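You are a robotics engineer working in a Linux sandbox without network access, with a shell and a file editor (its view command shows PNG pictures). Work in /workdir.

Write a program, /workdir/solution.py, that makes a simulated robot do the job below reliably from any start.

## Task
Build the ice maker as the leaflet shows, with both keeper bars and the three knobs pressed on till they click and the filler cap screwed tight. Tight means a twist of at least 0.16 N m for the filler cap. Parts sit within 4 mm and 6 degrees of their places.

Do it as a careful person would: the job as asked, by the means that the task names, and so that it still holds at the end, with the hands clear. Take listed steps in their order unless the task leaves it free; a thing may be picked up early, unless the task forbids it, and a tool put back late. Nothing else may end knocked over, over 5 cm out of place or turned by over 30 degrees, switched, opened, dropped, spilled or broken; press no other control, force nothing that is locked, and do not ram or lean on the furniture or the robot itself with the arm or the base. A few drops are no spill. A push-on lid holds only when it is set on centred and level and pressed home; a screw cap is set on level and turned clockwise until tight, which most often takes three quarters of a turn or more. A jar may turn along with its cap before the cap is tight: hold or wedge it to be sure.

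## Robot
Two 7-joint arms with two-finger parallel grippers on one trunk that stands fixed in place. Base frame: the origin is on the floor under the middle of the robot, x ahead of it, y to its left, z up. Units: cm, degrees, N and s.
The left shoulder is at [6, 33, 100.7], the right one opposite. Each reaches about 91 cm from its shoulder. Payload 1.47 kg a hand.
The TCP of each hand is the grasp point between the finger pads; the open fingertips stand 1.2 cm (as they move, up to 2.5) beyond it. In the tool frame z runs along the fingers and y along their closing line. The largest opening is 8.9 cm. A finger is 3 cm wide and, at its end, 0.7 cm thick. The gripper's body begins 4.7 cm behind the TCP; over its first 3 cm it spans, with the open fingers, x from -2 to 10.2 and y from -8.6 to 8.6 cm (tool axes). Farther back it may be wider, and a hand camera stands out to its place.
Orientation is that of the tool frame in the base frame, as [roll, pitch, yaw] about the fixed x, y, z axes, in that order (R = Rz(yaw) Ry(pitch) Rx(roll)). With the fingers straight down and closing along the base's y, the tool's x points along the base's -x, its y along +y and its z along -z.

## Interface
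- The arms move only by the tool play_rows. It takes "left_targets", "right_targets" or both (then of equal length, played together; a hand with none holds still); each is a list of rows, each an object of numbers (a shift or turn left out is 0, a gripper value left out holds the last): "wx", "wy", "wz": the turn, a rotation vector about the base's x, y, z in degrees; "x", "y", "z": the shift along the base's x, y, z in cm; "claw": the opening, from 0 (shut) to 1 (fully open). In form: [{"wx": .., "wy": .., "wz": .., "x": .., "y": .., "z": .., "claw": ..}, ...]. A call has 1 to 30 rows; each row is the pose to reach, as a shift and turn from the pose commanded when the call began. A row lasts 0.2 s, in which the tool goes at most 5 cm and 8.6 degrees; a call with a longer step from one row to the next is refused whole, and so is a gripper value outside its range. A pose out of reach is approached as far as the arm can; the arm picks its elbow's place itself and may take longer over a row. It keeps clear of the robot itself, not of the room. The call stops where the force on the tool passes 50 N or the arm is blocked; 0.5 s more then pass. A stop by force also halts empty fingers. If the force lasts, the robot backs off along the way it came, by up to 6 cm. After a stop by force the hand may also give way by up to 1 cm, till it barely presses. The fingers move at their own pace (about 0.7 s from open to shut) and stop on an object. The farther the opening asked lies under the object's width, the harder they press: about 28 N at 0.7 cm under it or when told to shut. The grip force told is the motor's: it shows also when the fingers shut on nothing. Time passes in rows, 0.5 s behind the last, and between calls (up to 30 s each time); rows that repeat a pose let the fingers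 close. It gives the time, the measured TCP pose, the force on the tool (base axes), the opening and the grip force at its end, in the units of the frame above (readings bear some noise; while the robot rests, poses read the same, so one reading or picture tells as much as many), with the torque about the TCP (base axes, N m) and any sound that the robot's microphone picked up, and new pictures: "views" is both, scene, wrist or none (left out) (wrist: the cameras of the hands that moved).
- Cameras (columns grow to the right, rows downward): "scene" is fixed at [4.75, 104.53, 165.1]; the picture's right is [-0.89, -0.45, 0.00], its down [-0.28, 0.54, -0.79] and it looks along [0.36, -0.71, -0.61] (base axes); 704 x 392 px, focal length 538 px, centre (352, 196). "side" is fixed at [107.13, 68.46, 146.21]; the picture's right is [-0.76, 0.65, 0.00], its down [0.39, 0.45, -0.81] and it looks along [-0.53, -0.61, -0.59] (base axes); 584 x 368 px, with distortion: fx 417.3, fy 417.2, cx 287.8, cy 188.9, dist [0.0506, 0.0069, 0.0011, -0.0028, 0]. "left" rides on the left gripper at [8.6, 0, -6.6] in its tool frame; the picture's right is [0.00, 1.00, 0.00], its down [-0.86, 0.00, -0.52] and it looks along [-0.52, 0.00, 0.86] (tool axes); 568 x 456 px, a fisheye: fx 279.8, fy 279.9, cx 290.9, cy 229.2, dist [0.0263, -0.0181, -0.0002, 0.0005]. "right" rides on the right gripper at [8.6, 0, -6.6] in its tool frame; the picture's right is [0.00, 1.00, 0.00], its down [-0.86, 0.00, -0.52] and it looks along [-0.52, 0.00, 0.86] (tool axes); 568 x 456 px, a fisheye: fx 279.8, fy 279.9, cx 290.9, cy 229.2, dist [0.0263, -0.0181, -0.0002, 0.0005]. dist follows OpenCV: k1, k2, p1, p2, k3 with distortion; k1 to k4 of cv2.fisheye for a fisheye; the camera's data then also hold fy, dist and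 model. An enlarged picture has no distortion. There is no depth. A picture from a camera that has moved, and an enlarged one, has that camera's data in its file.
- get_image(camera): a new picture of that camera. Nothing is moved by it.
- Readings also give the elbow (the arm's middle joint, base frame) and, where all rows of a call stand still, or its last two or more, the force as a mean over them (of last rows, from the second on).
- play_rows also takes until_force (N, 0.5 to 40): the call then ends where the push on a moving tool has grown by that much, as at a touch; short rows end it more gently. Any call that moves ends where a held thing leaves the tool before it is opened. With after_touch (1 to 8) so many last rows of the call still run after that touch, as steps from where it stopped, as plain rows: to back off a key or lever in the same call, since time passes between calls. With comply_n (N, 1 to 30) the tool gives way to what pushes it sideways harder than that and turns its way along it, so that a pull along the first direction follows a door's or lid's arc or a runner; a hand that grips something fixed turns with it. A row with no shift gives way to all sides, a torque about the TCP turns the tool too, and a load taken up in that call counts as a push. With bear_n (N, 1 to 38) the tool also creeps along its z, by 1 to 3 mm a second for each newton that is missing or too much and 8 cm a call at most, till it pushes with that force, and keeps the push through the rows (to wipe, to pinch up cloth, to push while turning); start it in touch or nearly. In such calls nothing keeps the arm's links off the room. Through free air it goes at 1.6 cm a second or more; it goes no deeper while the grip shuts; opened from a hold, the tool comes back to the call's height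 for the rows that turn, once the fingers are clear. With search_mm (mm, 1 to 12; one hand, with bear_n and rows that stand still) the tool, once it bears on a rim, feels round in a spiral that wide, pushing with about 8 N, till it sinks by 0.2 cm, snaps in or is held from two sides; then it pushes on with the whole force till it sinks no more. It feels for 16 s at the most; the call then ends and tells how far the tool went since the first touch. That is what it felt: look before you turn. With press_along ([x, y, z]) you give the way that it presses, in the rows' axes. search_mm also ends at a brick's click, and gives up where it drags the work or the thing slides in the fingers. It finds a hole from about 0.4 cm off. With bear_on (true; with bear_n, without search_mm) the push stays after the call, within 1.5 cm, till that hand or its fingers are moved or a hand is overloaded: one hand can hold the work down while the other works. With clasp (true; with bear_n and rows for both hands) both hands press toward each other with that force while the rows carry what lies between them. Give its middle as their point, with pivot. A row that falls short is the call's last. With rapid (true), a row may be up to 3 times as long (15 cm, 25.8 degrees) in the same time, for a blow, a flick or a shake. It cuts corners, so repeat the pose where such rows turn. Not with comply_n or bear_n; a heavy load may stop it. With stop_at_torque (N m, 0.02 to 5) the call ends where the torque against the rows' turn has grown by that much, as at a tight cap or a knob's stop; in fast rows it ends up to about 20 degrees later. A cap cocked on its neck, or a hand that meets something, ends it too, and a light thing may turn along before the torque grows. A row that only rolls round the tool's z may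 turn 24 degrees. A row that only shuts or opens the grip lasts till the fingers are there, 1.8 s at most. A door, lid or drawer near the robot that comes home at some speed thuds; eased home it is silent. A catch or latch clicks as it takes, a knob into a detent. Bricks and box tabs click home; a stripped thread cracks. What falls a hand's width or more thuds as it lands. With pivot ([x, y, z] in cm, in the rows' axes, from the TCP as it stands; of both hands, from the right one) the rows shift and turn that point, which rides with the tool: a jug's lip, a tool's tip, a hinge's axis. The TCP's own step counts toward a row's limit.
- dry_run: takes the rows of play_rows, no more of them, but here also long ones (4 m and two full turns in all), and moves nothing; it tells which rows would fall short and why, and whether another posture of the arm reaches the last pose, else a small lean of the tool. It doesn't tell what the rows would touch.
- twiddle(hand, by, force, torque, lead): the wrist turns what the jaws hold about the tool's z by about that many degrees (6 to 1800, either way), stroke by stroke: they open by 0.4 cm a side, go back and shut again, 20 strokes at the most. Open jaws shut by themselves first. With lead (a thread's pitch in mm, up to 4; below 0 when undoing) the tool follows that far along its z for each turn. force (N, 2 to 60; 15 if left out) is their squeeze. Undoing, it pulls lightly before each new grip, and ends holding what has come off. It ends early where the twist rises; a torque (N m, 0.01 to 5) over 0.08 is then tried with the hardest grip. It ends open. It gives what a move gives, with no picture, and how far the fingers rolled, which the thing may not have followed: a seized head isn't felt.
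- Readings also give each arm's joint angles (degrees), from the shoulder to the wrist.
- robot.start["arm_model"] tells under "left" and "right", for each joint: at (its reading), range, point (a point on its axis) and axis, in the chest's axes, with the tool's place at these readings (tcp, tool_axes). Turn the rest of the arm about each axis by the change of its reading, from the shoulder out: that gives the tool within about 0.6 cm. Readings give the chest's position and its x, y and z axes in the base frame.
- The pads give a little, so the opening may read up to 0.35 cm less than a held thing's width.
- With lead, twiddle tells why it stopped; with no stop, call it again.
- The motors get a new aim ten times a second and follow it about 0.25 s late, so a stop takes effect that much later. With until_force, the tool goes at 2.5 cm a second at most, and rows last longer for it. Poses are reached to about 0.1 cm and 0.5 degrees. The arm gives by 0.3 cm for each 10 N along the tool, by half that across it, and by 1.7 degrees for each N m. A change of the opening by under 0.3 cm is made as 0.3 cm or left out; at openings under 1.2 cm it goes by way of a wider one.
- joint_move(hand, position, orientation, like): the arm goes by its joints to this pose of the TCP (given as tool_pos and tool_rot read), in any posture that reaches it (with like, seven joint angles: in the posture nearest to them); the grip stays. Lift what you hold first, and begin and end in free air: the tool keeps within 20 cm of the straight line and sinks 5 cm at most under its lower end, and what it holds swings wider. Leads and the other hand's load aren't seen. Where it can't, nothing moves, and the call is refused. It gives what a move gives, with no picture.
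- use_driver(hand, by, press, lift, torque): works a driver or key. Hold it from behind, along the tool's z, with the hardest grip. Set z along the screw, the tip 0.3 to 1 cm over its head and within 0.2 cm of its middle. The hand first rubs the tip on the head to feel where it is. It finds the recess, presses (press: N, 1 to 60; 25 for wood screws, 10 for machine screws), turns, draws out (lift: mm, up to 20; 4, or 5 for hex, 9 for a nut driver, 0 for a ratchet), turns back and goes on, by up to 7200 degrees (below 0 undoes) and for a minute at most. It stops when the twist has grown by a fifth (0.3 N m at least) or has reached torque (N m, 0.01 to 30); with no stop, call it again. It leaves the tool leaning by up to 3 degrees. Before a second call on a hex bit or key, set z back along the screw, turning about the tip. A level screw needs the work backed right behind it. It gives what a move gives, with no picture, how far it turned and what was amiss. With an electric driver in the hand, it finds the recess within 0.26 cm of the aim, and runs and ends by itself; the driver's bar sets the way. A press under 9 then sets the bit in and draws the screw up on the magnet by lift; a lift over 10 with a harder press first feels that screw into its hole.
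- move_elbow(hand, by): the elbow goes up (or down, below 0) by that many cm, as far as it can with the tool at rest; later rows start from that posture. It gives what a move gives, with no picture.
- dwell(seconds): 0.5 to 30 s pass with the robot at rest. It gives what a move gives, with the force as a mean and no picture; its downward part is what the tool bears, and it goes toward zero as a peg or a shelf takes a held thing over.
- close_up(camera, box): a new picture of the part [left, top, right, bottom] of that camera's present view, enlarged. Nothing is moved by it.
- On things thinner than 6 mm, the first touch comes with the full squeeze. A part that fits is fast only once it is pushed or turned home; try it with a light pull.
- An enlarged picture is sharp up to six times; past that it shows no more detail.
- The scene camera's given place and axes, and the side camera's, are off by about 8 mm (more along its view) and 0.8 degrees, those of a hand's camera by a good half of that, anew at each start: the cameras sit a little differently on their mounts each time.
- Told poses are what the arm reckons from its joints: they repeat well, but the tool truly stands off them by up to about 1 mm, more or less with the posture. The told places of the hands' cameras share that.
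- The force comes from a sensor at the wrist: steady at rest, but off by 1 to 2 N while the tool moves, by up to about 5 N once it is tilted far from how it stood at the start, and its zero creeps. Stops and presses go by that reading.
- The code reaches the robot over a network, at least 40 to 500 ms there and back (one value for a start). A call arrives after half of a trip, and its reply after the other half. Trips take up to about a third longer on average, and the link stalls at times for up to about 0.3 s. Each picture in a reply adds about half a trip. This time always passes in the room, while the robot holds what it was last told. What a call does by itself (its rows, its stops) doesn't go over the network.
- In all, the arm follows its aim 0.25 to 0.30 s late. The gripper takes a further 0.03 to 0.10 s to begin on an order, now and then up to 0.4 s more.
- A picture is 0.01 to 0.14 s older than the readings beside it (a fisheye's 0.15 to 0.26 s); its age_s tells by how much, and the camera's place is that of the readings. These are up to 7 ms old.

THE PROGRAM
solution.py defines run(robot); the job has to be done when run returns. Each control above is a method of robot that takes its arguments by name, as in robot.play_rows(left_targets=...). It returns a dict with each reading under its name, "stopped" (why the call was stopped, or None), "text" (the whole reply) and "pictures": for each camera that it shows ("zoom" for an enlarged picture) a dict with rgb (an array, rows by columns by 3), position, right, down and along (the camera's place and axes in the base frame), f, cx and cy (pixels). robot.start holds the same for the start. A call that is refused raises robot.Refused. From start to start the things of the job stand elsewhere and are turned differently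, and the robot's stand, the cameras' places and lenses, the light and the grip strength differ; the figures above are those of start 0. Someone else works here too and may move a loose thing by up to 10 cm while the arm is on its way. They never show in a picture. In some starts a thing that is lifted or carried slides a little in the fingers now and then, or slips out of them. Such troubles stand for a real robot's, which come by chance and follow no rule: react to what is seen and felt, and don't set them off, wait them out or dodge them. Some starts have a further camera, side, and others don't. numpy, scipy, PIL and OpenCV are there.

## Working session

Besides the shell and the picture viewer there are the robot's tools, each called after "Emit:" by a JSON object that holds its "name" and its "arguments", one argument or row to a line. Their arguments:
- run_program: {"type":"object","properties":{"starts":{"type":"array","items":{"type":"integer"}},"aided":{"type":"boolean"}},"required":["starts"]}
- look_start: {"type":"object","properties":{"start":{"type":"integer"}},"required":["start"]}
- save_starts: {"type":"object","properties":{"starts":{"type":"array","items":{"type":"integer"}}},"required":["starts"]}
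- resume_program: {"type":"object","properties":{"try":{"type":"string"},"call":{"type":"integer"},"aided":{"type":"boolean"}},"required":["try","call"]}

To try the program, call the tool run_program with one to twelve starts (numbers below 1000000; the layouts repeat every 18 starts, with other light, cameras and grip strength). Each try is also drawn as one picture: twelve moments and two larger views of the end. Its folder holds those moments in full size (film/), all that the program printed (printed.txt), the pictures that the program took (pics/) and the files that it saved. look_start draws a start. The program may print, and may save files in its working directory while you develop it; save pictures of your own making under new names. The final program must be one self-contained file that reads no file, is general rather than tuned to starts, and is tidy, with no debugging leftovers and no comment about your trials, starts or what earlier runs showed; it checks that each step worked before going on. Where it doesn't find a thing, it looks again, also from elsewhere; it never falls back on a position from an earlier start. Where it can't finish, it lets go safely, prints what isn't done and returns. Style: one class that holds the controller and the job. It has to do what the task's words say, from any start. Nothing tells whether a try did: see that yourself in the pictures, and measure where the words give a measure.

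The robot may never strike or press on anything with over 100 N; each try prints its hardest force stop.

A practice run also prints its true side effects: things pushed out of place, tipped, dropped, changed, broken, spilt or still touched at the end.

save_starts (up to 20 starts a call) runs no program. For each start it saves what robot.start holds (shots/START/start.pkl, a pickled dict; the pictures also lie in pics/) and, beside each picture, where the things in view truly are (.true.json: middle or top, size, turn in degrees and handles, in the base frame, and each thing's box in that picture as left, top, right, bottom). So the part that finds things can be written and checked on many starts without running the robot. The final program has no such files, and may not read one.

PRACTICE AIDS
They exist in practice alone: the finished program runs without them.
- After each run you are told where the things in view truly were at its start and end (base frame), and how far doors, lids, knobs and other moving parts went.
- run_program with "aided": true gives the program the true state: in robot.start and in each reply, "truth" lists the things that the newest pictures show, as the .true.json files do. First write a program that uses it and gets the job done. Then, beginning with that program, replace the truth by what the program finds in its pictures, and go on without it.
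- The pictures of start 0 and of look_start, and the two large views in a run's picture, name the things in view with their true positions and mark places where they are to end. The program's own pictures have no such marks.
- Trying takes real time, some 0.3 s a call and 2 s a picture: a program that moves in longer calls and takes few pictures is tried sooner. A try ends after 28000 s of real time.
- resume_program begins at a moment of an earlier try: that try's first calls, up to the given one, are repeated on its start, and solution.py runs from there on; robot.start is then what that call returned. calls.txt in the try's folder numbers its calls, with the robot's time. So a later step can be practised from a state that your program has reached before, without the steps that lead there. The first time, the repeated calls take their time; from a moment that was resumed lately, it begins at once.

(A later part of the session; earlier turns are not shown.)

Emit:
{"name": "run_program", "arguments": {
  "starts": [126,127,128,129,130,131,132,133,134,135,136,137]
}}

```text
start 126: the program ran to its end; ended at 1000 s after 469 calls; force stops 0; side effects: none; picture: runs/029_start126/film.png
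truly, at the start (base frame, cm): ice maker frame middle [63.7, 5.3, 80.0], turned -37.0 degrees; ice drawer middle [58.3, 41.4, 77.0], turned -98.0 degrees; ice tray middle [73.1, -14.2, 76.5], turned -90.0 degrees; ice tray middle [73.1, -23.0, 76.5], turned -90.0 degrees; ice tray middle [73.2, -31.8, 76.5], turned -90.0 degrees; ice maker cover middle [73.4, 32.4, 76.8], turned -99.0 degrees; water strainer middle [47.2, -27.4, 75.9], turned -172.0 degrees; keeper bar middle [61.6, -23.0, 75.4], turned -90.0 degrees; keeper bar middle [57.4, -23.0, 75.4], turned -90.0 degrees; twist knob middle [51.2, -11.2, 76.2], turned -90.0 degrees; twist knob middle [51.2, -16.8, 76.2], turned -90.0 degrees; twist knob middle [51.2, -22.4, 76.2], turned -90.0 degrees; filler cap middle [47.7, -35.5, 76.1], turned 9.0 degrees; ice maker parts board middle [65.0, -23.0, 74.5], turned -90.0 degrees
truly, at the end (base frame, cm): ice maker frame middle [58.5, 5.5, 80.0], turned 1.0 degrees; ice drawer middle [58.4, 4.5, 76.7], turned 0.0 degrees; ice tray middle [65.1, 4.5, 82.3], turned 1.0 degrees; ice tray middle [58.5, 4.4, 82.3], turned 1.0 degrees; ice tray middle [51.9, 4.3, 82.3], turned 1.0 degrees; ice maker cover middle [58.6, 5.4, 86.2], turned -179.0 degrees; water strainer middle [58.7, 5.5, 88.2], turned -142.0 degrees; keeper bar middle [58.4, 11.8, 83.8], turned -179.0 degrees; keeper bar middle [58.6, -0.8, 83.8], turned -179.0 degrees; twist knob middle [52.0, -3.3, 82.4], turned 1.0 degrees; twist knob middle [65.2, -3.0, 82.4], turned 1.0 degrees; twist knob middle [58.6, -3.2, 82.4], turned 1.0 degrees; filler cap middle [58.6, 5.4, 88.8], turned -132.0 degrees; ice maker parts board middle [65.0, -23.0, 74.5], turned -90.0 degrees; lemon curd jar middle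 [51.5, 73.5, 76.1], turned -90.0 degrees; ice maker top board middle [64.6, 33.8, 74.4], turned -99.0 degrees
knob: the grip missed
The ice maker is built.
real 1889 s, cpu 137 s, pictures 61, calls 469, 221 MB

start 127: the program ran to its end; ended at 879 s after 438 calls; force stops 0; side effects: none; picture: runs/029_start127/film.png
truly, at the start (base frame, cm): ice maker frame middle [51.2, 10.7, 80.0], turned -25.0 degrees; ice drawer middle [41.3, 43.6, 77.0], turned 98.0 degrees; ice tray middle [58.1, -9.2, 76.5], turned -90.0 degrees; ice tray middle [58.1, -18.0, 76.5], turned -90.0 degrees; ice tray middle [58.2, -26.8, 76.5], turned -90.0 degrees; ice maker cover middle [59.6, 35.6, 76.8], turned -95.0 degrees; water strainer middle [36.5, -23.0, 76.3], turned -90.0 degrees; keeper bar middle [46.6, -18.0, 75.4], turned -90.0 degrees; keeper bar middle [42.4, -18.0, 75.4], turned -90.0 degrees; twist knob middle [36.2, -6.2, 76.2], turned -90.0 degrees; twist knob middle [36.2, -11.8, 76.2], turned -90.0 degrees; twist knob middle [36.2, -17.4, 76.2], turned -90.0 degrees; filler cap middle [35.0, -29.8, 76.3], turned -170.0 degrees; ice maker parts board middle [50.0, -18.0, 74.5], turned -90.0 degrees
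truly, at the end (base frame, cm): ice maker frame middle [43.1, 10.5, 80.0], turned -1.0 degrees; ice drawer middle [43.0, 9.7, 76.7], turned -1.0 degrees; ice tray middle [49.7, 9.3, 82.3], turned 0.0 degrees; ice tray middle [43.1, 9.4, 82.3], turned 0.0 degrees; ice tray middle [36.4, 9.5, 82.3], turned -1.0 degrees; ice maker cover middle [43.2, 10.4, 86.2], turned 179.0 degrees; water strainer middle [43.1, 10.3, 88.2], turned -61.0 degrees; keeper bar middle [43.1, 16.8, 83.8], turned 179.0 degrees; keeper bar middle [43.0, 4.2, 83.8], turned 179.0 degrees; twist knob middle [49.6, 1.8, 82.4], turned 0.0 degrees; twist knob middle [43.0, 1.8, 82.4], turned 0.0 degrees; twist knob middle [36.4, 1.9, 82.4], turned -1.0 degrees; filler cap middle [43.2, 10.4, 88.8], turned 48.0 degrees; ice maker top board middle [50.7, 36.4, 74.4], turned -95.0 degrees; ice maker parts board middle [50.0, -18.0, 74.5], turned -90.0 degrees; pepper relish jar middle [44.7, 78.5, 76.1], turned -99.0 degrees
moving the frame: it is not where it was
The ice maker is built.
real 1715 s, cpu 73 s, pictures 58, calls 438, 225 MB

start 128: the program ran to its end; ended at 802 s after 434 calls; force stops 0; side effects: none; picture: runs/029_start128/film.png
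truly, at the start (base frame, cm): ice maker frame middle [65.1, 5.6, 80.0], turned -12.0 degrees; ice drawer middle [53.5, 36.0, 77.0], turned -91.0 degrees; ice tray middle [73.1, -13.7, 76.5], turned -89.0 degrees; ice tray middle [73.2, -22.5, 76.5], turned -89.0 degrees; ice tray middle [73.4, -31.3, 76.5], turned -89.0 degrees; ice maker cover middle [73.6, 31.8, 76.8], turned 94.0 degrees; water strainer middle [51.7, -27.8, 76.3], turned -89.0 degrees; keeper bar middle [61.7, -22.7, 75.4], turned -89.0 degrees; keeper bar middle [57.5, -22.7, 75.4], turned -89.0 degrees; twist knob middle [51.2, -11.0, 76.2], turned -89.0 degrees; twist knob middle [51.2, -16.6, 76.2], turned -89.0 degrees; twist knob middle [51.3, -22.2, 76.2], turned -89.0 degrees; filler cap middle [48.5, -35.5, 76.1], turned 174.0 degrees; ice maker parts board middle [65.1, -22.6, 74.5], turned -89.0 degrees; ice maker top board middle [62.5, 35.8, 74.4], turned -91.0 degrees
truly, at the end (base frame, cm): ice maker frame middle [58.5, 5.2, 80.0], turned 1.0 degrees; ice drawer middle [58.4, 4.4, 76.7], turned 0.0 degrees; ice tray middle [65.1, 4.2, 82.3], turned 1.0 degrees; ice tray middle [58.5, 4.1, 82.3], turned 1.0 degrees; ice tray middle [51.9, 4.0, 82.3], turned 0.0 degrees; ice maker cover middle [58.6, 5.1, 86.2], turned 1.0 degrees; water strainer middle [58.6, 5.2, 88.2], turned -59.0 degrees; keeper bar middle [58.4, 11.5, 83.8], turned -179.0 degrees; keeper bar middle [58.6, -1.1, 83.8], turned -179.0 degrees; twist knob middle [65.2, -3.4, 82.4], turned 1.0 degrees; twist knob middle [58.6, -3.4, 82.4], turned 1.0 degrees; twist knob middle [52.0, -3.5, 82.4], turned 0.0 degrees; filler cap middle [58.6, 5.1, 88.8], turned 33.0 degrees; ice maker top board middle [62.5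, 35.8, 74.4], turned -91.0 degrees; ice maker parts board middle [65.1, -22.6, 74.5], turned -89.0 degrees; lemon curd jar middle [51.5, 73.5, 76.1], turned -90.0 degrees
tray: stopped in row 5 (right hand): the held thing left the tool; the commanded pose is now the measured one
The ice maker is built.
real 1720 s, cpu 98 s, pictures 54, calls 434, 222 MB

start 129: the program ran to its end; ended at 766 s after 415 calls; force stops 0; side effects: none; picture: runs/029_start129/film.png
truly, at the start (base frame, cm): ice maker frame middle [54.8, 4.8, 80.0], turned -1.0 degrees; ice drawer middle [47.3, 34.0, 77.0], turned -93.0 degrees; ice tray middle [63.1, -14.2, 76.5], turned -90.0 degrees; ice tray middle [63.1, -23.0, 76.5], turned -90.0 degrees; ice tray middle [63.1, -31.8, 76.5], turned -90.0 degrees; ice maker cover middle [65.2, 32.9, 76.8], turned -93.0 degrees; water strainer middle [41.5, -28.0, 76.3], turned -90.0 degrees; keeper bar middle [51.6, -23.0, 75.4], turned -90.0 degrees; keeper bar middle [47.4, -23.0, 75.4], turned -90.0 degrees; twist knob middle [41.2, -11.2, 76.2], turned -90.0 degrees; twist knob middle [41.2, -16.8, 76.2], turned -90.0 degrees; twist knob middle [41.2, -22.4, 76.2], turned -90.0 degrees; filler cap middle [41.5, -34.4, 76.3], turned -90.0 degrees; ice maker parts board middle [55.0, -23.0, 74.5], turned -90.0 degrees
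truly, at the end (base frame, cm): ice maker frame middle [47.4, 4.9, 80.0], turned -1.0 degrees; ice drawer middle [47.4, 4.1, 76.7], turned -1.0 degrees; ice tray middle [53.9, 3.8, 82.3], turned -1.0 degrees; ice tray middle [47.4, 3.9, 82.3], turned -1.0 degrees; ice tray middle [40.8, 3.9, 82.3], turned -1.0 degrees; ice maker cover middle [47.5, 4.8, 86.2], turned 179.0 degrees; water strainer middle [47.5, 4.8, 88.2], turned -63.0 degrees; keeper bar middle [47.4, 11.2, 83.8], turned 179.0 degrees; keeper bar middle [47.3, -1.4, 83.8], turned 179.0 degrees; twist knob middle [53.8, -3.8, 82.4], turned -1.0 degrees; twist knob middle [47.2, -3.7, 82.4], turned -1.0 degrees; twist knob middle [40.7, -3.6, 82.4], turned -1.0 degrees; filler cap middle [47.5, 4.8, 88.8], turned 127.0 degrees; ice maker parts board middle [55.0, -23.0, 74.5], turned -90.0 degrees; ice maker top board middle [56.3, 33.5, 74.4], turned -93.0 degrees; lemon curd jar middle [41.5, 73.5, 76.1], turned -90.0 degrees
The ice maker is built.
real 1559 s, cpu 63 s, pictures 51, calls 415, 225 MB

start 130: the program ran to its end; ended at 1089 s after 559 calls; force stops 0; side effects: none; picture: runs/029_start130/film.png
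truly, at the start (base frame, cm): ice maker frame middle [64.6, 16.3, 80.0], turned -4.0 degrees; ice drawer middle [51.4, 43.9, 77.0], turned -100.0 degrees; ice tray middle [68.1, -9.2, 76.5], turned -90.0 degrees; ice tray middle [68.1, -18.0, 76.5], turned -90.0 degrees; ice tray middle [68.2, -26.8, 76.5], turned -90.0 degrees; ice maker cover middle [69.1, 40.8, 76.8], turned -100.0 degrees; water strainer middle [46.5, -23.0, 76.3], turned -90.0 degrees; keeper bar middle [56.6, -18.0, 75.4], turned -90.0 degrees; keeper bar middle [52.8, -8.6, 75.4], turned -94.0 degrees; twist knob middle [46.2, -6.2, 76.2], turned -90.0 degrees; twist knob middle [46.2, -11.8, 76.2], turned -90.0 degrees; twist knob middle [46.2, -17.4, 76.2], turned -90.0 degrees; filler cap middle [46.5, -29.4, 76.3], turned -90.0 degrees; ice maker parts board middle [60.0, -18.0, 74.5], turned -90.0 degrees
truly, at the end (base frame, cm): ice maker frame middle [53.3, 13.9, 80.0], turned 0.0 degrees; ice drawer middle [53.4, 13.1, 76.7], turned 0.0 degrees; ice tray middle [59.9, 12.8, 82.3], turned 0.0 degrees; ice tray middle [53.3, 12.8, 82.3], turned 0.0 degrees; ice tray middle [46.7, 12.9, 82.3], turned 0.0 degrees; ice maker cover middle [53.2, 13.8, 86.2], turned 180.0 degrees; water strainer middle [46.5, -23.0, 76.3], turned -90.0 degrees; keeper bar middle [53.3, 7.6, 83.8], turned 180.0 degrees; keeper bar middle [53.3, 20.2, 83.8], turned 180.0 degrees; twist knob middle [59.8, 5.2, 82.4], turned 0.0 degrees; twist knob middle [53.3, 5.3, 82.4], turned 0.0 degrees; twist knob middle [46.7, 5.3, 82.4], turned 0.0 degrees; filler cap middle [46.5, -29.4, 76.3], turned -90.0 degrees; ice maker top board middle [60.3, 42.3, 74.4], turned -100.0 degrees; ice maker parts board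 middle [60.0, -18.0, 74.5], turned -90.0 degrees; lemon curd jar middle [46.5, 78.5, 76.1], turned -90.0 degrees
keeper bar: the holes missed the pegs
cover: it does not sit in its place
cover: the frame is not to be seen
cover: the frame is not to be seen
cover: the frame is not to be seen
cover: the frame is not to be seen
cover: the frame is not to be seen
cover: the frame is not to be seen
cover: the frame is not to be seen
cover: the frame is not to be seen
cover: the frame is not to be seen
Stopped: cover has failed too often
Not done: cover, strainer, filler cap, screwing the cap tight
real 2016 s, cpu 180 s, pictures 112, calls 559, 253 MB

start 131: the program ran to its end; ended at 198 s after 125 calls; force stops 0; side effects: none; picture: runs/029_start131/film.png
truly, at the start (base frame, cm): ice maker frame middle [58.6, 8.7, 80.0], turned 85.0 degrees; ice drawer middle [46.5, 35.7, 77.0], turned -90.0 degrees; ice tray middle [63.1, -9.2, 76.5], turned -90.0 degrees; ice tray middle [63.1, -18.0, 76.5], turned -90.0 degrees; ice tray middle [63.2, -26.8, 76.5], turned -90.0 degrees; ice maker cover middle [67.5, 33.7, 76.8], turned -90.0 degrees; water strainer middle [41.5, -23.0, 76.3], turned -90.0 degrees; keeper bar middle [51.6, -18.0, 75.4], turned -90.0 degrees; keeper bar middle [48.1, -25.5, 75.4], turned -85.0 degrees; twist knob middle [41.2, -6.2, 76.2], turned -90.0 degrees; twist knob middle [41.2, -11.8, 76.2], turned -90.0 degrees; twist knob middle [41.2, -17.4, 76.2], turned -90.0 degrees; filler cap middle [41.5, -29.4, 76.3], turned -90.0 degrees; ice maker parts board middle [55.0, -18.0, 74.5], turned -90.0 degrees
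truly, at the end (base frame, cm): ice maker frame middle [50.1, 8.3, 80.0], turned 82.0 degrees; ice drawer middle [46.5, 35.7, 77.0], turned -90.0 degrees; ice tray middle [63.1, -9.2, 76.5], turned -90.0 degrees; ice tray middle [63.1, -18.0, 76.5], turned -90.0 degrees; ice tray middle [63.2, -26.8, 76.5], turned -90.0 degrees; ice maker cover middle [67.5, 33.7, 76.8], turned -90.0 degrees; water strainer middle [41.5, -23.0, 76.3], turned -90.0 degrees; keeper bar middle [51.6, -18.0, 75.4], turned -90.0 degrees; keeper bar middle [48.1, -25.5, 75.4], turned -85.0 degrees; twist knob middle [41.2, -6.2, 76.2], turned -90.0 degrees; twist knob middle [41.2, -11.8, 76.2], turned -90.0 degrees; twist knob middle [41.2, -17.4, 76.2], turned -90.0 degrees; filler cap middle [41.5, -29.4, 76.3], turned -90.0 degrees; ice maker parts board middle [55.0, -18.0, 74.5], turned -90.0 degrees; ice maker top board middle [58.6, 33.7, 74.4], turned -90.0 degrees; lemon curd jar middle [41.5, 78.5, 76.1], turned -90.0 degrees
moving the frame: it is not where it was
moving the frame: the frame is not to be seen
moving the frame: the frame is not to be seen
moving the frame: the frame is not to be seen
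moving the frame: the frame is not to be seen
moving the frame: the frame is not to be seen
Stopped: moving the frame has failed too often
Not done: drawer, tray, keeper bar, knob, cover, strainer, filler cap, screwing the cap tight
real 497 s, cpu 55 s, pictures 40, calls 125, 210 MB

start 132: the program ran to its end; ended at 833 s after 426 calls; force stops 0; side effects: none; picture: runs/029_start132/film.png
truly, at the start (base frame, cm): ice maker frame middle [62.6, 9.7, 80.0], turned -18.0 degrees; ice drawer middle [53.2, 41.0, 77.0], turned -91.0 degrees; ice tray middle [67.7, -9.0, 76.5], turned -87.0 degrees; ice tray middle [68.2, -17.8, 76.5], turned -87.0 degrees; ice tray middle [68.7, -26.5, 76.5], turned -87.0 degrees; ice maker cover middle [71.1, 40.7, 76.8], turned -91.0 degrees; water strainer middle [46.9, -24.0, 76.3], turned -87.0 degrees; keeper bar middle [56.7, -18.4, 75.4], turned -87.0 degrees; keeper bar middle [52.5, -18.7, 75.4], turned -87.0 degrees; twist knob middle [45.7, -7.2, 76.2], turned -87.0 degrees; twist knob middle [46.0, -12.8, 76.2], turned -87.0 degrees; twist knob middle [46.3, -18.4, 76.2], turned -87.0 degrees; filler cap middle [47.3, -30.4, 76.3], turned -87.0 degrees; ice maker parts board middle [60.1, -18.2, 74.5], turned -87.0 degrees
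truly, at the end (base frame, cm): ice maker frame middle [53.5, 10.6, 80.0], turned 1.0 degrees; ice drawer middle [53.5, 9.8, 76.7], turned 1.0 degrees; ice tray middle [60.0, 9.7, 82.3], turned 1.0 degrees; ice tray middle [53.5, 9.5, 82.3], turned 1.0 degrees; ice tray middle [46.9, 9.3, 82.3], turned 1.0 degrees; ice maker cover middle [53.6, 10.5, 86.2], turned -179.0 degrees; water strainer middle [53.7, 10.4, 88.2], turned -55.0 degrees; keeper bar middle [53.3, 16.9, 83.8], turned -179.0 degrees; keeper bar middle [53.6, 4.3, 83.8], turned -179.0 degrees; twist knob middle [60.2, 2.1, 82.4], turned 1.0 degrees; twist knob middle [53.6, 1.9, 82.4], turned 1.0 degrees; twist knob middle [47.0, 1.8, 82.4], turned 1.0 degrees; filler cap middle [53.6, 10.5, 88.8], turned 134.0 degrees; ice maker top board middle [62.2, 40.9, 74.4], turned -91.0 degrees; ice maker parts board middle [60.1, -18.2, 74.5], turned -87.0 degrees; lemon curd jar middle [46.5, 78.5, 76.1], turned -90.0 degrees
moving the frame: it is not where it was
keeper bar: the holes missed the pegs
The ice maker is built.
real 1660 s, cpu 70 s, pictures 56, calls 426, 225 MB

start 133: the program ran to its end; ended at 745 s after 422 calls; force stops 0; side effects: none; picture: runs/029_start133/film.png
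truly, at the start (base frame, cm): ice maker frame middle [71.9, 2.6, 80.0], turned -37.0 degrees; ice drawer middle [55.1, 29.8, 77.0], turned -87.0 degrees; ice tray middle [71.8, -18.9, 76.5], turned -86.0 degrees; ice tray middle [72.4, -27.7, 76.5], turned -86.0 degrees; ice tray middle [72.9, -36.5, 76.5], turned -86.0 degrees; ice maker cover middle [73.0, 30.7, 76.8], turned -87.0 degrees; water strainer middle [51.1, -34.0, 76.3], turned -86.0 degrees; keeper bar middle [60.9, -28.4, 75.4], turned -86.0 degrees; keeper bar middle [56.7, -28.7, 75.4], turned -86.0 degrees; twist knob middle [49.7, -17.3, 76.2], turned -86.0 degrees; twist knob middle [50.1, -22.9, 76.2], turned -86.0 degrees; twist knob middle [50.4, -28.5, 76.2], turned -86.0 degrees; filler cap middle [47.4, -40.4, 76.1], turned 14.0 degrees; ice maker parts board middle [64.3, -28.2, 74.5], turned -86.0 degrees; ice maker top board middle [64.1, 30.2, 74.4], turned -87.0 degrees
truly, at the end (base frame, cm): ice maker frame middle [58.4, 0.1, 80.0], turned 1.0 degrees; ice drawer middle [58.3, -0.7, 76.7], turned 1.0 degrees; ice tray middle [65.0, -0.9, 82.3], turned 1.0 degrees; ice tray middle [58.4, -1.0, 82.3], turned 0.0 degrees; ice tray middle [51.8, -1.1, 82.3], turned 0.0 degrees; ice maker cover middle [58.5, 0.0, 86.2], turned -179.0 degrees; water strainer middle [58.5, 0.0, 88.2], turned -56.0 degrees; keeper bar middle [58.3, 6.4, 83.8], turned -179.0 degrees; keeper bar middle [58.5, -6.2, 83.8], turned -179.0 degrees; twist knob middle [65.1, -8.5, 82.4], turned 1.0 degrees; twist knob middle [58.5, -8.6, 82.4], turned 0.0 degrees; twist knob middle [51.9, -8.7, 82.4], turned 0.0 degrees; filler cap middle [58.5, 0.0, 88.8], turned -96.0 degrees; lemon curd jar middle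 [51.5, 68.5, 76.1], turned -90.0 degrees; ice maker parts board middle [64.3, -28.2, 74.5], turned -86.0 degrees; pepper relish jar middle [59.7, 68.5, 76.1], turned -99.0 degrees
The ice maker is built.
real 1565 s, cpu 68 s, pictures 53, calls 422, 226 MB

start 134: the program ran to its end; ended at 898 s after 494 calls; force stops 0; side effects: none; picture: runs/029_start134/film.png
truly, at the start (base frame, cm): ice maker frame middle [60.6, 9.5, 80.0], turned 94.0 degrees; ice drawer middle [52.9, 41.2, 77.0], turned 175.0 degrees; ice tray middle [68.1, -9.2, 76.5], turned -90.0 degrees; ice tray middle [68.1, -18.0, 76.5], turned -90.0 degrees; ice tray middle [68.2, -26.8, 76.5], turned -90.0 degrees; ice maker cover middle [71.6, 38.4, 76.8], turned -95.0 degrees; water strainer middle [46.5, -23.0, 76.3], turned -90.0 degrees; keeper bar middle [56.6, -18.0, 75.4], turned -90.0 degrees; keeper bar middle [52.4, -18.0, 75.4], turned -90.0 degrees; twist knob middle [46.2, -6.2, 76.2], turned -90.0 degrees; twist knob middle [46.2, -11.8, 76.2], turned -90.0 degrees; twist knob middle [46.2, -17.4, 76.2], turned -90.0 degrees; filler cap middle [46.5, -29.4, 76.3], turned -90.0 degrees; ice maker parts board middle [60.0, -18.0, 74.5], turned -90.0 degrees
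truly, at the end (base frame, cm): ice maker frame middle [53.8, 10.1, 80.0], turned 1.0 degrees; ice drawer middle [53.7, 9.3, 76.7], turned 1.0 degrees; ice tray middle [60.3, 9.2, 82.3], turned 1.0 degrees; ice tray middle [53.8, 9.0, 82.3], turned 1.0 degrees; ice tray middle [47.2, 8.9, 82.3], turned 1.0 degrees; ice maker cover middle [53.8, 10.0, 86.2], turned -179.0 degrees; water strainer middle [53.9, 10.1, 88.2], turned -59.0 degrees; keeper bar middle [53.6, 16.4, 83.8], turned -179.0 degrees; keeper bar middle [53.9, 3.8, 83.8], turned -179.0 degrees; twist knob middle [60.5, 1.6, 82.4], turned 1.0 degrees; twist knob middle [53.9, 1.5, 82.4], turned 1.0 degrees; twist knob middle [47.3, 1.3, 82.4], turned 1.0 degrees; filler cap middle [53.8, 10.0, 88.8], turned 130.0 degrees; ice maker parts board middle [60.0, -18.0, 74.5], turned -90.0 degrees; ice maker top board middle [62.7, 39.2, 74.4], turned -95.0 degrees; lemon curd jar middle [46.5, 78.5, 76.1], turned -90.0 degrees
drawer: it is not in the frame
tray: stopped in row 6 (right hand): the held thing left the tool; the commanded pose is now the measured one
The ice maker is built.
real 1806 s, cpu 105 s, pictures 65, calls 494, 227 MB

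start 135: the program ran to its end; ended at 971 s after 468 calls; force stops 0; side effects: none; picture: runs/029_start135/film.png
truly, at the start (base frame, cm): ice maker frame middle [68.5, 12.6, 80.0], turned -48.0 degrees; ice drawer middle [56.5, 43.0, 77.0], turned 80.0 degrees; ice tray middle [72.2, -8.8, 76.5], turned -90.0 degrees; ice tray middle [72.3, -17.6, 76.5], turned -90.0 degrees; ice tray middle [72.3, -26.4, 76.5], turned -90.0 degrees; ice maker cover middle [76.1, 40.8, 76.8], turned -93.0 degrees; water strainer middle [50.7, -22.8, 76.3], turned -90.0 degrees; keeper bar middle [60.7, -17.7, 75.4], turned -90.0 degrees; keeper bar middle [56.5, -17.7, 75.4], turned -90.0 degrees; twist knob middle [50.2, -6.0, 76.2], turned -90.0 degrees; twist knob middle [50.3, -11.6, 76.2], turned -90.0 degrees; twist knob middle [50.3, -17.2, 76.2], turned -90.0 degrees; filler cap middle [50.7, -29.2, 76.3], turned -90.0 degrees; ice maker parts board middle [64.1, -17.7, 74.5], turned -90.0 degrees
truly, at the end (base frame, cm): ice maker frame middle [57.0, 9.1, 80.0], turned 0.0 degrees; ice drawer middle [56.9, 8.2, 76.7], turned 0.0 degrees; ice tray middle [63.6, 8.0, 82.3], turned 0.0 degrees; ice tray middle [57.0, 8.0, 82.3], turned 0.0 degrees; ice tray middle [50.4, 8.0, 82.3], turned 0.0 degrees; ice maker cover middle [57.1, 9.0, 86.2], turned 180.0 degrees; water strainer middle [57.2, 9.0, 88.2], turned -59.0 degrees; keeper bar middle [57.0, 15.4, 83.8], turned -180.0 degrees; keeper bar middle [57.0, 2.8, 83.8], turned -180.0 degrees; twist knob middle [63.6, 0.4, 82.4], turned 0.0 degrees; twist knob middle [50.4, 0.4, 82.4], turned 0.0 degrees; twist knob middle [57.0, 0.4, 82.4], turned 0.0 degrees; filler cap middle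 [57.1, 9.0, 88.8], turned 127.0 degrees; ice maker parts board middle [64.1, -17.7, 74.5], turned -90.0 degrees; ice maker top board middle [67.2, 41.3, 74.4], turned -93.0 degrees; lemon curd jar middle [51.5, 78.5, 76.1], turned -90.0 degrees
The ice maker is built.
real 1913 s, cpu 80 s, pictures 61, calls 468, 225 MB

start 136: the program ran to its end; ended at 943 s after 451 calls; force stops 0; side effects: none; picture: runs/029_start136/film.png
truly, at the start (base frame, cm): ice maker frame middle [66.9, 12.3, 80.0], turned -85.0 degrees; ice drawer middle [54.0, 41.8, 77.0], turned 83.0 degrees; ice tray middle [71.4, -9.0, 76.5], turned -87.0 degrees; ice tray middle [71.9, -17.8, 76.5], turned -87.0 degrees; ice tray middle [72.4, -26.6, 76.5], turned -87.0 degrees; ice maker cover middle [74.8, 37.3, 76.8], turned -89.0 degrees; water strainer middle [50.6, -24.0, 76.3], turned -87.0 degrees; keeper bar middle [60.4, -18.4, 75.4], turned -87.0 degrees; keeper bar middle [56.2, -18.6, 75.4], turned -87.0 degrees; twist knob middle [49.4, -7.2, 76.2], turned -87.0 degrees; twist knob middle [49.7, -12.8, 76.2], turned -87.0 degrees; twist knob middle [50.0, -18.4, 76.2], turned -87.0 degrees; filler cap middle [50.9, -30.3, 76.3], turned -87.0 degrees; ice maker parts board middle [63.8, -18.2, 74.5], turned -87.0 degrees
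truly, at the end (base frame, cm): ice maker frame middle [57.4, 9.2, 80.0], turned 2.0 degrees; ice drawer middle [57.5, 8.4, 76.7], turned 1.0 degrees; ice tray middle [64.0, 8.4, 82.3], turned 2.0 degrees; ice tray middle [57.5, 8.2, 82.3], turned 2.0 degrees; ice tray middle [50.9, 7.9, 82.3], turned 2.0 degrees; ice maker cover middle [57.5, 9.2, 86.2], turned -178.0 degrees; water strainer middle [57.6, 9.1, 88.2], turned -55.0 degrees; keeper bar middle [57.2, 15.5, 83.8], turned -178.0 degrees; keeper bar middle [57.7, 3.0, 83.8], turned -178.0 degrees; twist knob middle [64.3, 0.8, 82.4], turned 2.0 degrees; twist knob middle [57.7, 0.6, 82.4], turned 2.0 degrees; twist knob middle [51.1, 0.4, 82.4], turned 2.0 degrees; filler cap middle [57.5, 9.2, 88.8], turned 134.0 degrees; ice maker parts board middle [63.8, -18.2, 74.5], turned -87.0 degrees; ice maker top board middle [65.8, 40.1, 74.4], turned -100.0 degrees; lemon curd jar middle [51.5, 78.5, 76.1], turned -90.0 degrees
The ice maker is built.
real 1872 s, cpu 71 s, pictures 57, calls 451, 226 MB

start 137: the program ran to its end; ended at 85 s after 39 calls; force stops 0; side effects: none; picture: runs/029_start137/film.png
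truly, at the start (base frame, cm): ice maker frame middle [71.3, 6.6, 80.0], turned 96.0 degrees; ice drawer middle [53.2, 25.2, 77.0], turned -91.0 degrees; ice tray middle [71.3, -14.1, 76.5], turned -88.0 degrees; ice tray middle [71.6, -22.9, 76.5], turned -88.0 degrees; ice tray middle [71.8, -31.7, 76.5], turned -88.0 degrees; ice maker cover middle [73.9, 35.0, 76.8], turned -90.0 degrees; water strainer middle [50.1, -28.6, 76.3], turned -88.0 degrees; keeper bar middle [60.0, -23.3, 75.4], turned -88.0 degrees; keeper bar middle [55.8, -23.4, 75.4], turned -88.0 degrees; twist knob middle [49.3, -11.8, 76.2], turned -88.0 degrees; twist knob middle [49.5, -17.4, 76.2], turned -88.0 degrees; twist knob middle [49.6, -23.0, 76.2], turned -88.0 degrees; filler cap middle [50.3, -35.0, 76.3], turned -88.0 degrees; ice maker parts board middle [63.4, -23.2, 74.5], turned -88.0 degrees
truly, at the end (base frame, cm): ice maker frame middle [77.3, 4.2, 80.0], turned 98.0 degrees; ice drawer middle [53.2, 25.2, 77.0], turned -91.0 degrees; ice tray middle [71.3, -14.1, 76.5], turned -88.0 degrees; ice tray middle [71.6, -22.9, 76.5], turned -88.0 degrees; ice tray middle [71.8, -31.7, 76.5], turned -88.0 degrees; ice maker cover middle [73.9, 35.0, 76.8], turned -90.0 degrees; water strainer middle [50.1, -28.6, 76.3], turned -88.0 degrees; keeper bar middle [60.0, -23.3, 75.4], turned -88.0 degrees; keeper bar middle [55.8, -23.4, 75.4], turned -88.0 degrees; twist knob middle [49.3, -11.8, 76.2], turned -88.0 degrees; twist knob middle [49.5, -17.4, 76.2], turned -88.0 degrees; twist knob middle [49.6, -23.0, 76.2], turned -88.0 degrees; filler cap middle [50.3, -35.0, 76.3], turned -88.0 degrees; ice maker parts board middle [63.4, -23.2, 74.5], turned -88.0 degrees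; lemon curd jar middle [51.5, 73.5, 76.1], turned -90.0 degrees; ice maker top board middle [65.0, 35.0, 74.4], turned -90.0 degrees
moving the frame: it is not where it was
moving the frame: it is not where it was
moving the frame: it is not where it was
moving the frame: it is not where it was
moving the frame: it is not where it was
moving the frame: it is not where it was
Stopped: moving the frame has failed too often
Not done: drawer, tray, keeper bar, knob, cover, strainer, filler cap, screwing the cap tight
real 195 s, cpu 33 s, pictures 11, calls 39, 208 MB
```

```bash
cd /workdir; cut -c1-210 runs/029_start131/log.txt | head -50
```

```text
> survey
   c1 joint r [41.99, -29.99, 103.97] [-179.9, 0.2, -0.2] F[0.0, 0.2, 0.0] T[-0.03, 0.01, 0.0] w8.87 q[-73, -50, 53, 124, 37, 91, -31] e[-12, 121] t3  
   c2 play_ r [41.98, -29.98, 104.0] [179.6, -0.1, 0.4] F[-0.2, 0.2, -0.1] T[-0.02, -0.02, 0.0] w8.87 q[-72, -50, 53, 124, 37, 90, -31] e[-12, 121] t4  
   c3 joint l [46.16, 7.97, 108.87] [179.9, -20.1, 0.2] F[-0.6, 0.1, 0.0] T[0.0, -0.07, 0.0] w8.87 q[75, -17, -33, 116, -25, 64, 50] e[37, 130] t9  
   c4 play_ l [46.17, 7.98, 108.88] [-180.0, -20.1, 0.1] F[-0.3, 0.1, 0.0] T[0.0, -0.04, -0.01] w8.87 q[75, -17, -33, 116, -25, 64, 50] e[37, 130] t10  
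  spot#1 [('frame', [58.0, 9.0, 73.3], 86, 1.22)]
   c6 joint l [43.7, -4.99, 108.92] [180.0, -20.0, 0.2] F[-0.1, 0.5, -0.1] T[-0.06, -0.02, -0.03] w8.87 q[-32, 9, 89, 100, -28, 70, 64] e[31, 129] t15  
   c7 play_ l [43.65, -5.03, 108.81] [180.0, -20.0, -0.4] F[-0.5, 0.6, 0.2] T[-0.07, -0.05, -0.03] w8.87 q[-33, 9, 90, 100, -28, 69, 63] e[31, 129] t16  
   c9 joint l [49.69, 33.95, 108.83] [179.8, -20.1, -0.1] F[-0.3, 0.3, 0.3] T[-0.04, -0.04, -0.01] w8.87 q[26, -26, -22, 126, -12, 57, 8] e[38, 129] t19  
   c10 play_ l [49.66, 34.0, 108.84] [-179.9, -19.9, 0.1] F[-0.2, 0.3, 0.3] T[-0.04, -0.01, -0.02] w8.87 q[25, -26, -22, 126, -13, 58, 9] e[38, 129] t20  
  faces_right True
  spot#1 [('drawer', [58.2, -9.9, 74.0], 90, 1.02)]
  spot#2 [('drawer', [59.9, -10.3, 74.8], 0, 0.89)]
  spot#3 [('drawer', [46.7, 35.9, 74.3], -90, 1.36)]
  spot#3 [('cover', [66.9, 34.0, 74.0], 90, 1.3)]
  edge 33.5 wood -0.19044343 frame [58.01, 9.01, 74.0] 85.71434550471544
> lift_frame_to [55.0, 9.0, 74.0, -90]
> examine frame [58.0, 9.0, 74.0, 86] [55.0, 9.0, 74.0, -90]
   c12 joint l [64.12, 5.58, 97.96] [180.0, 0.0, 85.8] F[-0.5, -0.1, -0.1] T[0.0, -0.07, 0.0] w8.87 q[12, 37, 21, 64, -13, 80, 117] e[26, 120] t36  
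   c13 play_ l [64.0, 5.55, 89.71] [180.0, -0.1, 85.7] F[-0.6, 0.7, 0.2] T[-0.11, -0.09, -0.01] w4.50 q[11, 39, 19, 75, -13, 67, 118] e[26, 120] t37  
    REJECTED    fit#4 frame at [57.95, 9.01, 74.08] [-0.1, 0.1, 84.8] moved [-0.06, 0.0, 0.08] [-0.1, 0.0, -0.9] a0.32 n525 t0.56 kNone s0.48
   c15 play_ l [58.09, 5.98, 91.68] [179.9, -0.1, 85.8] F[-0.2, 0.2, 0.1] T[-0.02, -0.02, 0.0] w4.50 q[10, 26, 21, 92, -10, 63, 119] e[28, 124] t39  
    REJECTED    fit#5 frame at [58.09, 9.01, 73.65] [0.3, 0.1, 82.3] moved [0.08, 0.0, -0.35] [0.1, 0.2, -3.4] a0.22 n780 t0.53 kNone s0.36
moving the frame: it is not where it was
> recover 
   c17 play_ l [58.1, 5.98, 91.7] [180.0, -0.1, 85.8] F[-0.1, 0.2, 0.0] T[-0.04, -0.01, 0.0] w5.95 q[10, 26, 21, 92, -10, 63, 119] e[28, 124] t40  
> find_frame 
   c18 play_ l [58.09, 5.94, 98.02] [179.9, -0.1, 85.7] F[-0.2, 0.6, -0.3] T[-0.09, -0.04, -0.01] w6.01 q[10, 23, 21, 85, -9, 72, 118] e[28, 125] t41  
   c19 joint l [52.13, 9.03, 98.0] [179.8, -20.1, -0.2] F[-0.4, -0.2, 0.2] T[0.02, -0.03, 0.01] w5.95 q[-65, 14, 100, 122, -33, 47, 53] e[36, 129] t44  
   c20 play_ l [52.2, 9.0, 96.88] [-179.7, -19.8, 0.3] F[-0.4, 0.4, -0.3] T[-0.04, -0.07, -0.01] w8.87 q[-62, 12, 96, 122, -32, 46, 53] e[35, 129] t45  
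   c22 play_ l [53.74, 5.97, 100.87] [179.8, -20.0, 0.0] F[-0.5, 0.5, -0.3] T[-0.07, -0.1, -0.02] w8.87 q[-45, 11, 82, 112, -29, 52, 51] e[34, 129] t48  
   c24 joint l [37.65, 5.96, 100.85] [-180.0, -19.9, 0.0] F[-0.1, 0.4, -0.3] T[-0.03, -0.05, -0.01] w8.87 q[75, -24, -25, 135, -30, 57, 66] e[40, 129] t53  
   c25 play_ l [37.78, 6.02, 100.88] [179.9, -19.9, 0.1] F[0.0, -0.2, 0.1] T[0.03, 0.0, 0.01] w8.87 q[75, -24, -25, 135, -30, 57, 66] e[40, 129] t54  
   c27 joint l [53.71, 23.98, 100.81] [-179.9, -19.9, 0.1] F[-0.5, -0.1, -0.1] T[0.01, -0.07, 0.0] w8.87 q[59, -16, -43, 128, -22, 46, 28] e[38, 129] t57  
   c28 play_ l [53.59, 23.97, 100.92] [-179.9, -20.0, -0.3] F[0.1, 0.1, -0.1] T[0.0, 0.0, -0.01] w8.87 q[58, -16, -43, 128, -22, 46, 27] e[38, 129] t58  
   c30 joint l [37.66, 24.01, 100.89] [-180.0, -20.2, 0.1] F[-0.2, 0.3, 0.2] T[-0.04, -0.01, -0.02] w8.87 q[33, -46, -11, 153, -20, 55, 33] e[43, 124] t61  
   c31 play_ l [37.67, 24.0, 100.88] [180.0, -20.0, 0.1] F[-0.2, 0.1, 0.1] T[0.0, -0.04, 0.0] w8.87 q[34, -46, -11, 153, -20, 55, 33] e[43, 124] t62  
   c33 joint l [53.68, 41.98, 100.83] [179.9, -20.1, 0.2] F[-0.5, 0.0, 0.3] T[0.0, -0.06, 0.0] w8.87 q[35, -17, -44, 129, -12, 43, -2] e[38, 129] t66  
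   c34 play_ l [53.65, 42.0, 100.83] [-179.9, -19.9, -0.1] F[-0.1, 0.2, 0.1] T[-0.03, -0.01, -0.01] w8.87 q[35, -17, -44, 129, -12, 43, -2] e[38, 129] t67  
   c36 joint l [37.64, 41.96, 100.9] [-179.9, -20.0, 0.0] F[0.0, 0.4, -0.2] T[-0.07, -0.02, -0.01] w8.87 q[-4, -47, -13, 153, -5, 53, -11] e[32, 124] t69  
   c37 play_ l [37.76, 41.98, 100.76] [180.0, -19.9, -0.1] F[0.0, -0.2, 0.2] T[0.05, 0.01, 0.01] w8.87 q[-3, -46, -13, 153, -5, 52, -12] e[33, 124] t71  
moving the frame: the frame is not to be seen
> recover 
   c39 play_ l [37.68, 42.08, 100.78] [-179.9, -19.9, -0.1] F[-0.3, 0.2, 0.3] T[-0.02, -0.04, -0.01] w8.87 q[-4, -46, -13, 153, -5, 52, -12] e[33, 124] t72  
> find_frame 
   c40 joint l [52.16, 9.0, 98.02] [-179.9, -20.2, 0.0] F[-0.3, 0.0, -0.2] T[0.0, -0.04, 0.0] w8.87 q[-65, 13, 100, 121, -34, 48, 53] e[36, 129] t75  
   c41 play_ l [52.25, 9.02, 96.82] [179.9, -19.7, 0.1] F[-0.2, 0.1, 0.3] T[-0.02, -0.02, 0.0] w8.87 q[-61, 12, 95, 122, -33, 46, 53] e[35, 129] t76  
   c43 play_ l [53.63, 6.04, 100.87] [-179.8, -20.1, 0.0] F[-0.4, 0.1, 0.2] T[-0.01, -0.05, 0.0] w8.87 q[-45, 11, 83, 112, -30, 52, 51] e[34, 129] t79  
   c45 joint l [37.69, 5.97, 100.87] [-179.9, -20.1, 0.0] F[-0.3, 0.3, -0.2] T[-0.04, -0.05, 0.0] w8.87 q[75, -24, -25, 135, -30, 57, 66] e[40, 129] t84  
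   c46 play_ l [37.66, 6.07, 100.84] [-179.9, -20.1, 0.0] F[-0.1, 0.3, -0.2] T[-0.05, -0.03, 0.0] w8.87 q[75, -24, -24, 135, -30, 57, 66] e[40, 129] t85  
```

```bash
cd /workdir && cut -c1-210 runs/029_start137/log.txt | head -50
```

```text
> survey
   c1 joint r [41.99, -30.0, 103.95] [179.9, 0.0, 0.0] F[-0.1, -0.3, -0.2] T[0.04, -0.01, -0.01] w8.89 q[-72, -50, 53, 124, 37, 91, -31] e[-12, 121] t5  
   c2 play_ r [42.0, -30.02, 104.09] [179.9, -0.1, -0.1] F[0.1, -0.2, 0.0] T[0.02, 0.01, -0.01] w8.89 q[-72, -50, 52, 124, 37, 91, -31] e[-12, 121] t6  
   c3 joint l [46.18, 8.01, 108.89] [179.9, -19.8, 0.0] F[-0.1, 0.0, -0.1] T[-0.01, 0.01, 0.02] w8.89 q[76, -17, -34, 116, -25, 65, 50] e[38, 130] t11  
   c4 play_ l [46.15, 7.99, 108.85] [180.0, -20.4, -0.1] F[-0.1, 0.1, 0.0] T[-0.02, 0.01, 0.02] w8.89 q[76, -17, -33, 116, -26, 64, 51] e[38, 129] t12  
  spot#1 [('frame', [53.9, 24.5, 74.0], 89, 0.82)]
   c6 joint l [56.23, 0.03, 108.85] [180.0, -19.9, 0.1] F[-0.2, 0.2, 0.1] T[-0.04, -0.01, 0.01] w8.89 q[-3, 15, 48, 88, -27, 68, 49] e[29, 127] t16  
   c7 play_ l [56.14, -0.07, 108.84] [-180.0, -20.0, 0.1] F[-0.3, 0.0, 0.0] T[-0.01, -0.02, 0.02] w8.89 q[-2, 15, 47, 88, -27, 68, 49] e[29, 127] t17  
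  spot#2 [('frame', [71.5, 7.0, 73.9], 96, 1.25)]
   c9 play_ l [54.68, -6.99, 108.87] [-179.9, -20.0, -0.2] F[0.1, 0.2, 0.5] T[-0.03, 0.04, 0.0] w8.89 q[10, 24, 46, 76, -34, 74, 57] e[26, 125] t21  
   c11 joint l [60.73, 34.02, 108.82] [-179.9, -19.9, 0.0] F[0.0, -0.1, 0.1] T[0.0, 0.02, 0.02] w8.89 q[78, -9, -74, 106, -12, 57, 7] e[37, 129] t25  
   c12 play_ l [60.59, 33.99, 108.86] [-179.8, -19.9, 0.0] F[-0.2, 0.0, 0.1] T[-0.01, 0.0, 0.02] w8.89 q[77, -10, -73, 106, -13, 57, 8] e[37, 129] t26  
  faces_right True
  spot#1 [('drawer', [54.1, 25.3, 74.8], -91, 1.19)]
  spot#2 [('drawer', [70.5, -14.5, 74.0], 1, 0.89)]
  spot#3 [('drawer', [70.6, -14.8, 73.9], 2, 1.02)]
  spot#4 [('drawer', [54.2, 25.7, 74.8], -91, 1.28)]
  spot#4 [('cover', [74.1, 35.5, 74.8], 90, 1.37)]
  edge 44.5 wood -0.18991412 frame [71.48, 6.97, 74.0] 95.6339593673214
> lift_frame_to [63.5, 3.0, 74.0, -90]
> examine frame [71.5, 7.0, 74.0, 96] [63.5, 3.0, 74.0, -90]
   c14 joint l [64.96, 9.36, 97.92] [-180.0, 0.0, -84.4] F[0.0, -0.2, -0.2] T[0.01, 0.0, 0.0] w8.89 q[6, 36, 24, 67, -14, 79, -55] e[28, 121] t45  
   c15 play_ l [64.87, 9.37, 89.74] [-179.9, 0.0, -84.4] F[0.1, -0.1, 0.0] T[0.01, 0.0, 0.0] w4.51 q[5, 37, 23, 78, -15, 67, -54] e[28, 120] t47  
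    REJECTED    fit#5 frame at [70.87, 7.4, 73.85] [-0.0, -0.1, 97.8] moved [-0.62, 0.43, -0.15] [0.1, -0.1, 2.2] a0.30 n608 t0.50 kNone s0.43
   c17 play_ l [58.91, 8.75, 91.7] [-180.0, 0.0, -84.4] F[-0.1, -0.1, 0.0] T[0.02, -0.01, 0.0] w4.51 q[3, 26, 25, 93, -12, 63, -51] e[29, 124] t49  
    REJECTED    fit#6 frame at [70.95, 7.33, 73.68] [0.3, -0.2, 93.8] moved [-0.53, 0.36, -0.32] [0.3, 0.1, -1.9] a0.26 n801 t0.50 kNone s0.39
moving the frame: it is not where it was
> recover 
   c19 play_ l [58.94, 8.72, 91.69] [179.9, 0.0, -84.4] F[-0.1, 0.0, -0.1] T[0.0, -0.02, 0.01] w6.01 q[3, 26, 25, 93, -12, 63, -51] e[29, 124] t50  
> find_frame 
   c20 play_ l [58.92, 8.7, 98.08] [179.9, 0.0, -84.4] F[0.0, 0.0, -0.2] T[-0.01, 0.0, 0.0] w6.01 q[3, 23, 26, 86, -10, 72, -53] e[29, 125] t52  
   c21 joint l [65.61, 6.94, 97.97] [-179.9, -20.0, -0.1] F[-0.2, -0.2, 0.1] T[0.01, -0.01, 0.03] w6.01 q[0, 25, 31, 91, -28, 51, 42] e[30, 125] t55  
   c22 play_ l [65.74, 6.99, 96.9] [-179.9, -20.0, -0.1] F[-0.1, -0.2, -0.3] T[0.01, -0.01, 0.03] w8.89 q[0, 25, 31, 92, -28, 50, 42] e[30, 125] t56  
> examine frame [77.5, 4.5, 74.0, 98] [63.5, 3.0, 74.0, -90]
moving the frame: it is not where it was
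> recover 
   c24 play_ l [65.74, 7.0, 96.9] [-179.9, -20.0, -0.1] F[-0.1, -0.2, -0.2] T[0.02, -0.01, 0.04] w8.89 q[0, 25, 31, 92, -28, 50, 42] e[30, 125] t60  
> find_frame 
   c25 play_ l [71.61, 4.51, 96.84] [-179.9, -19.9, -0.1] F[0.1, 0.2, -0.1] T[-0.04, 0.03, 0.01] w8.89 q[7, 39, 28, 70, -31, 58, 40] e[27, 120] t61  
> examine frame [77.5, 4.5, 74.0, 98] [63.5, 3.0, 74.0, -90]
moving the frame: it is not where it was
> recover 
   c27 play_ l [71.6, 4.54, 96.88] [-179.9, -20.0, -0.1] F[-0.1, -0.2, 0.0] T[0.02, 0.0, 0.03] w8.89 q[7, 39, 28, 70, -31, 58, 40] e[27, 120] t65  
> find_frame 
   c28 play_ l [71.6, 4.53, 96.88] [-179.9, -20.0, -0.1] F[-0.1, -0.1, 0.0] T[0.01, 0.0, 0.02] w8.89 q[7, 39, 28, 70, -31, 58, 40] e[27, 120] t66  
> examine frame [77.5, 4.5, 74.0, 98] [63.5, 3.0, 74.0, -90]
moving the frame: it is not where it was
> recover 
   c30 play_ l [71.6, 4.54, 96.88] [-179.9, -20.0, -0.1] F[-0.1, -0.1, 0.0] T[0.0, 0.0, 0.03] w8.89 q[7, 39, 28, 70, -31, 58, 40] e[27, 120] t70  
> find_frame 
```

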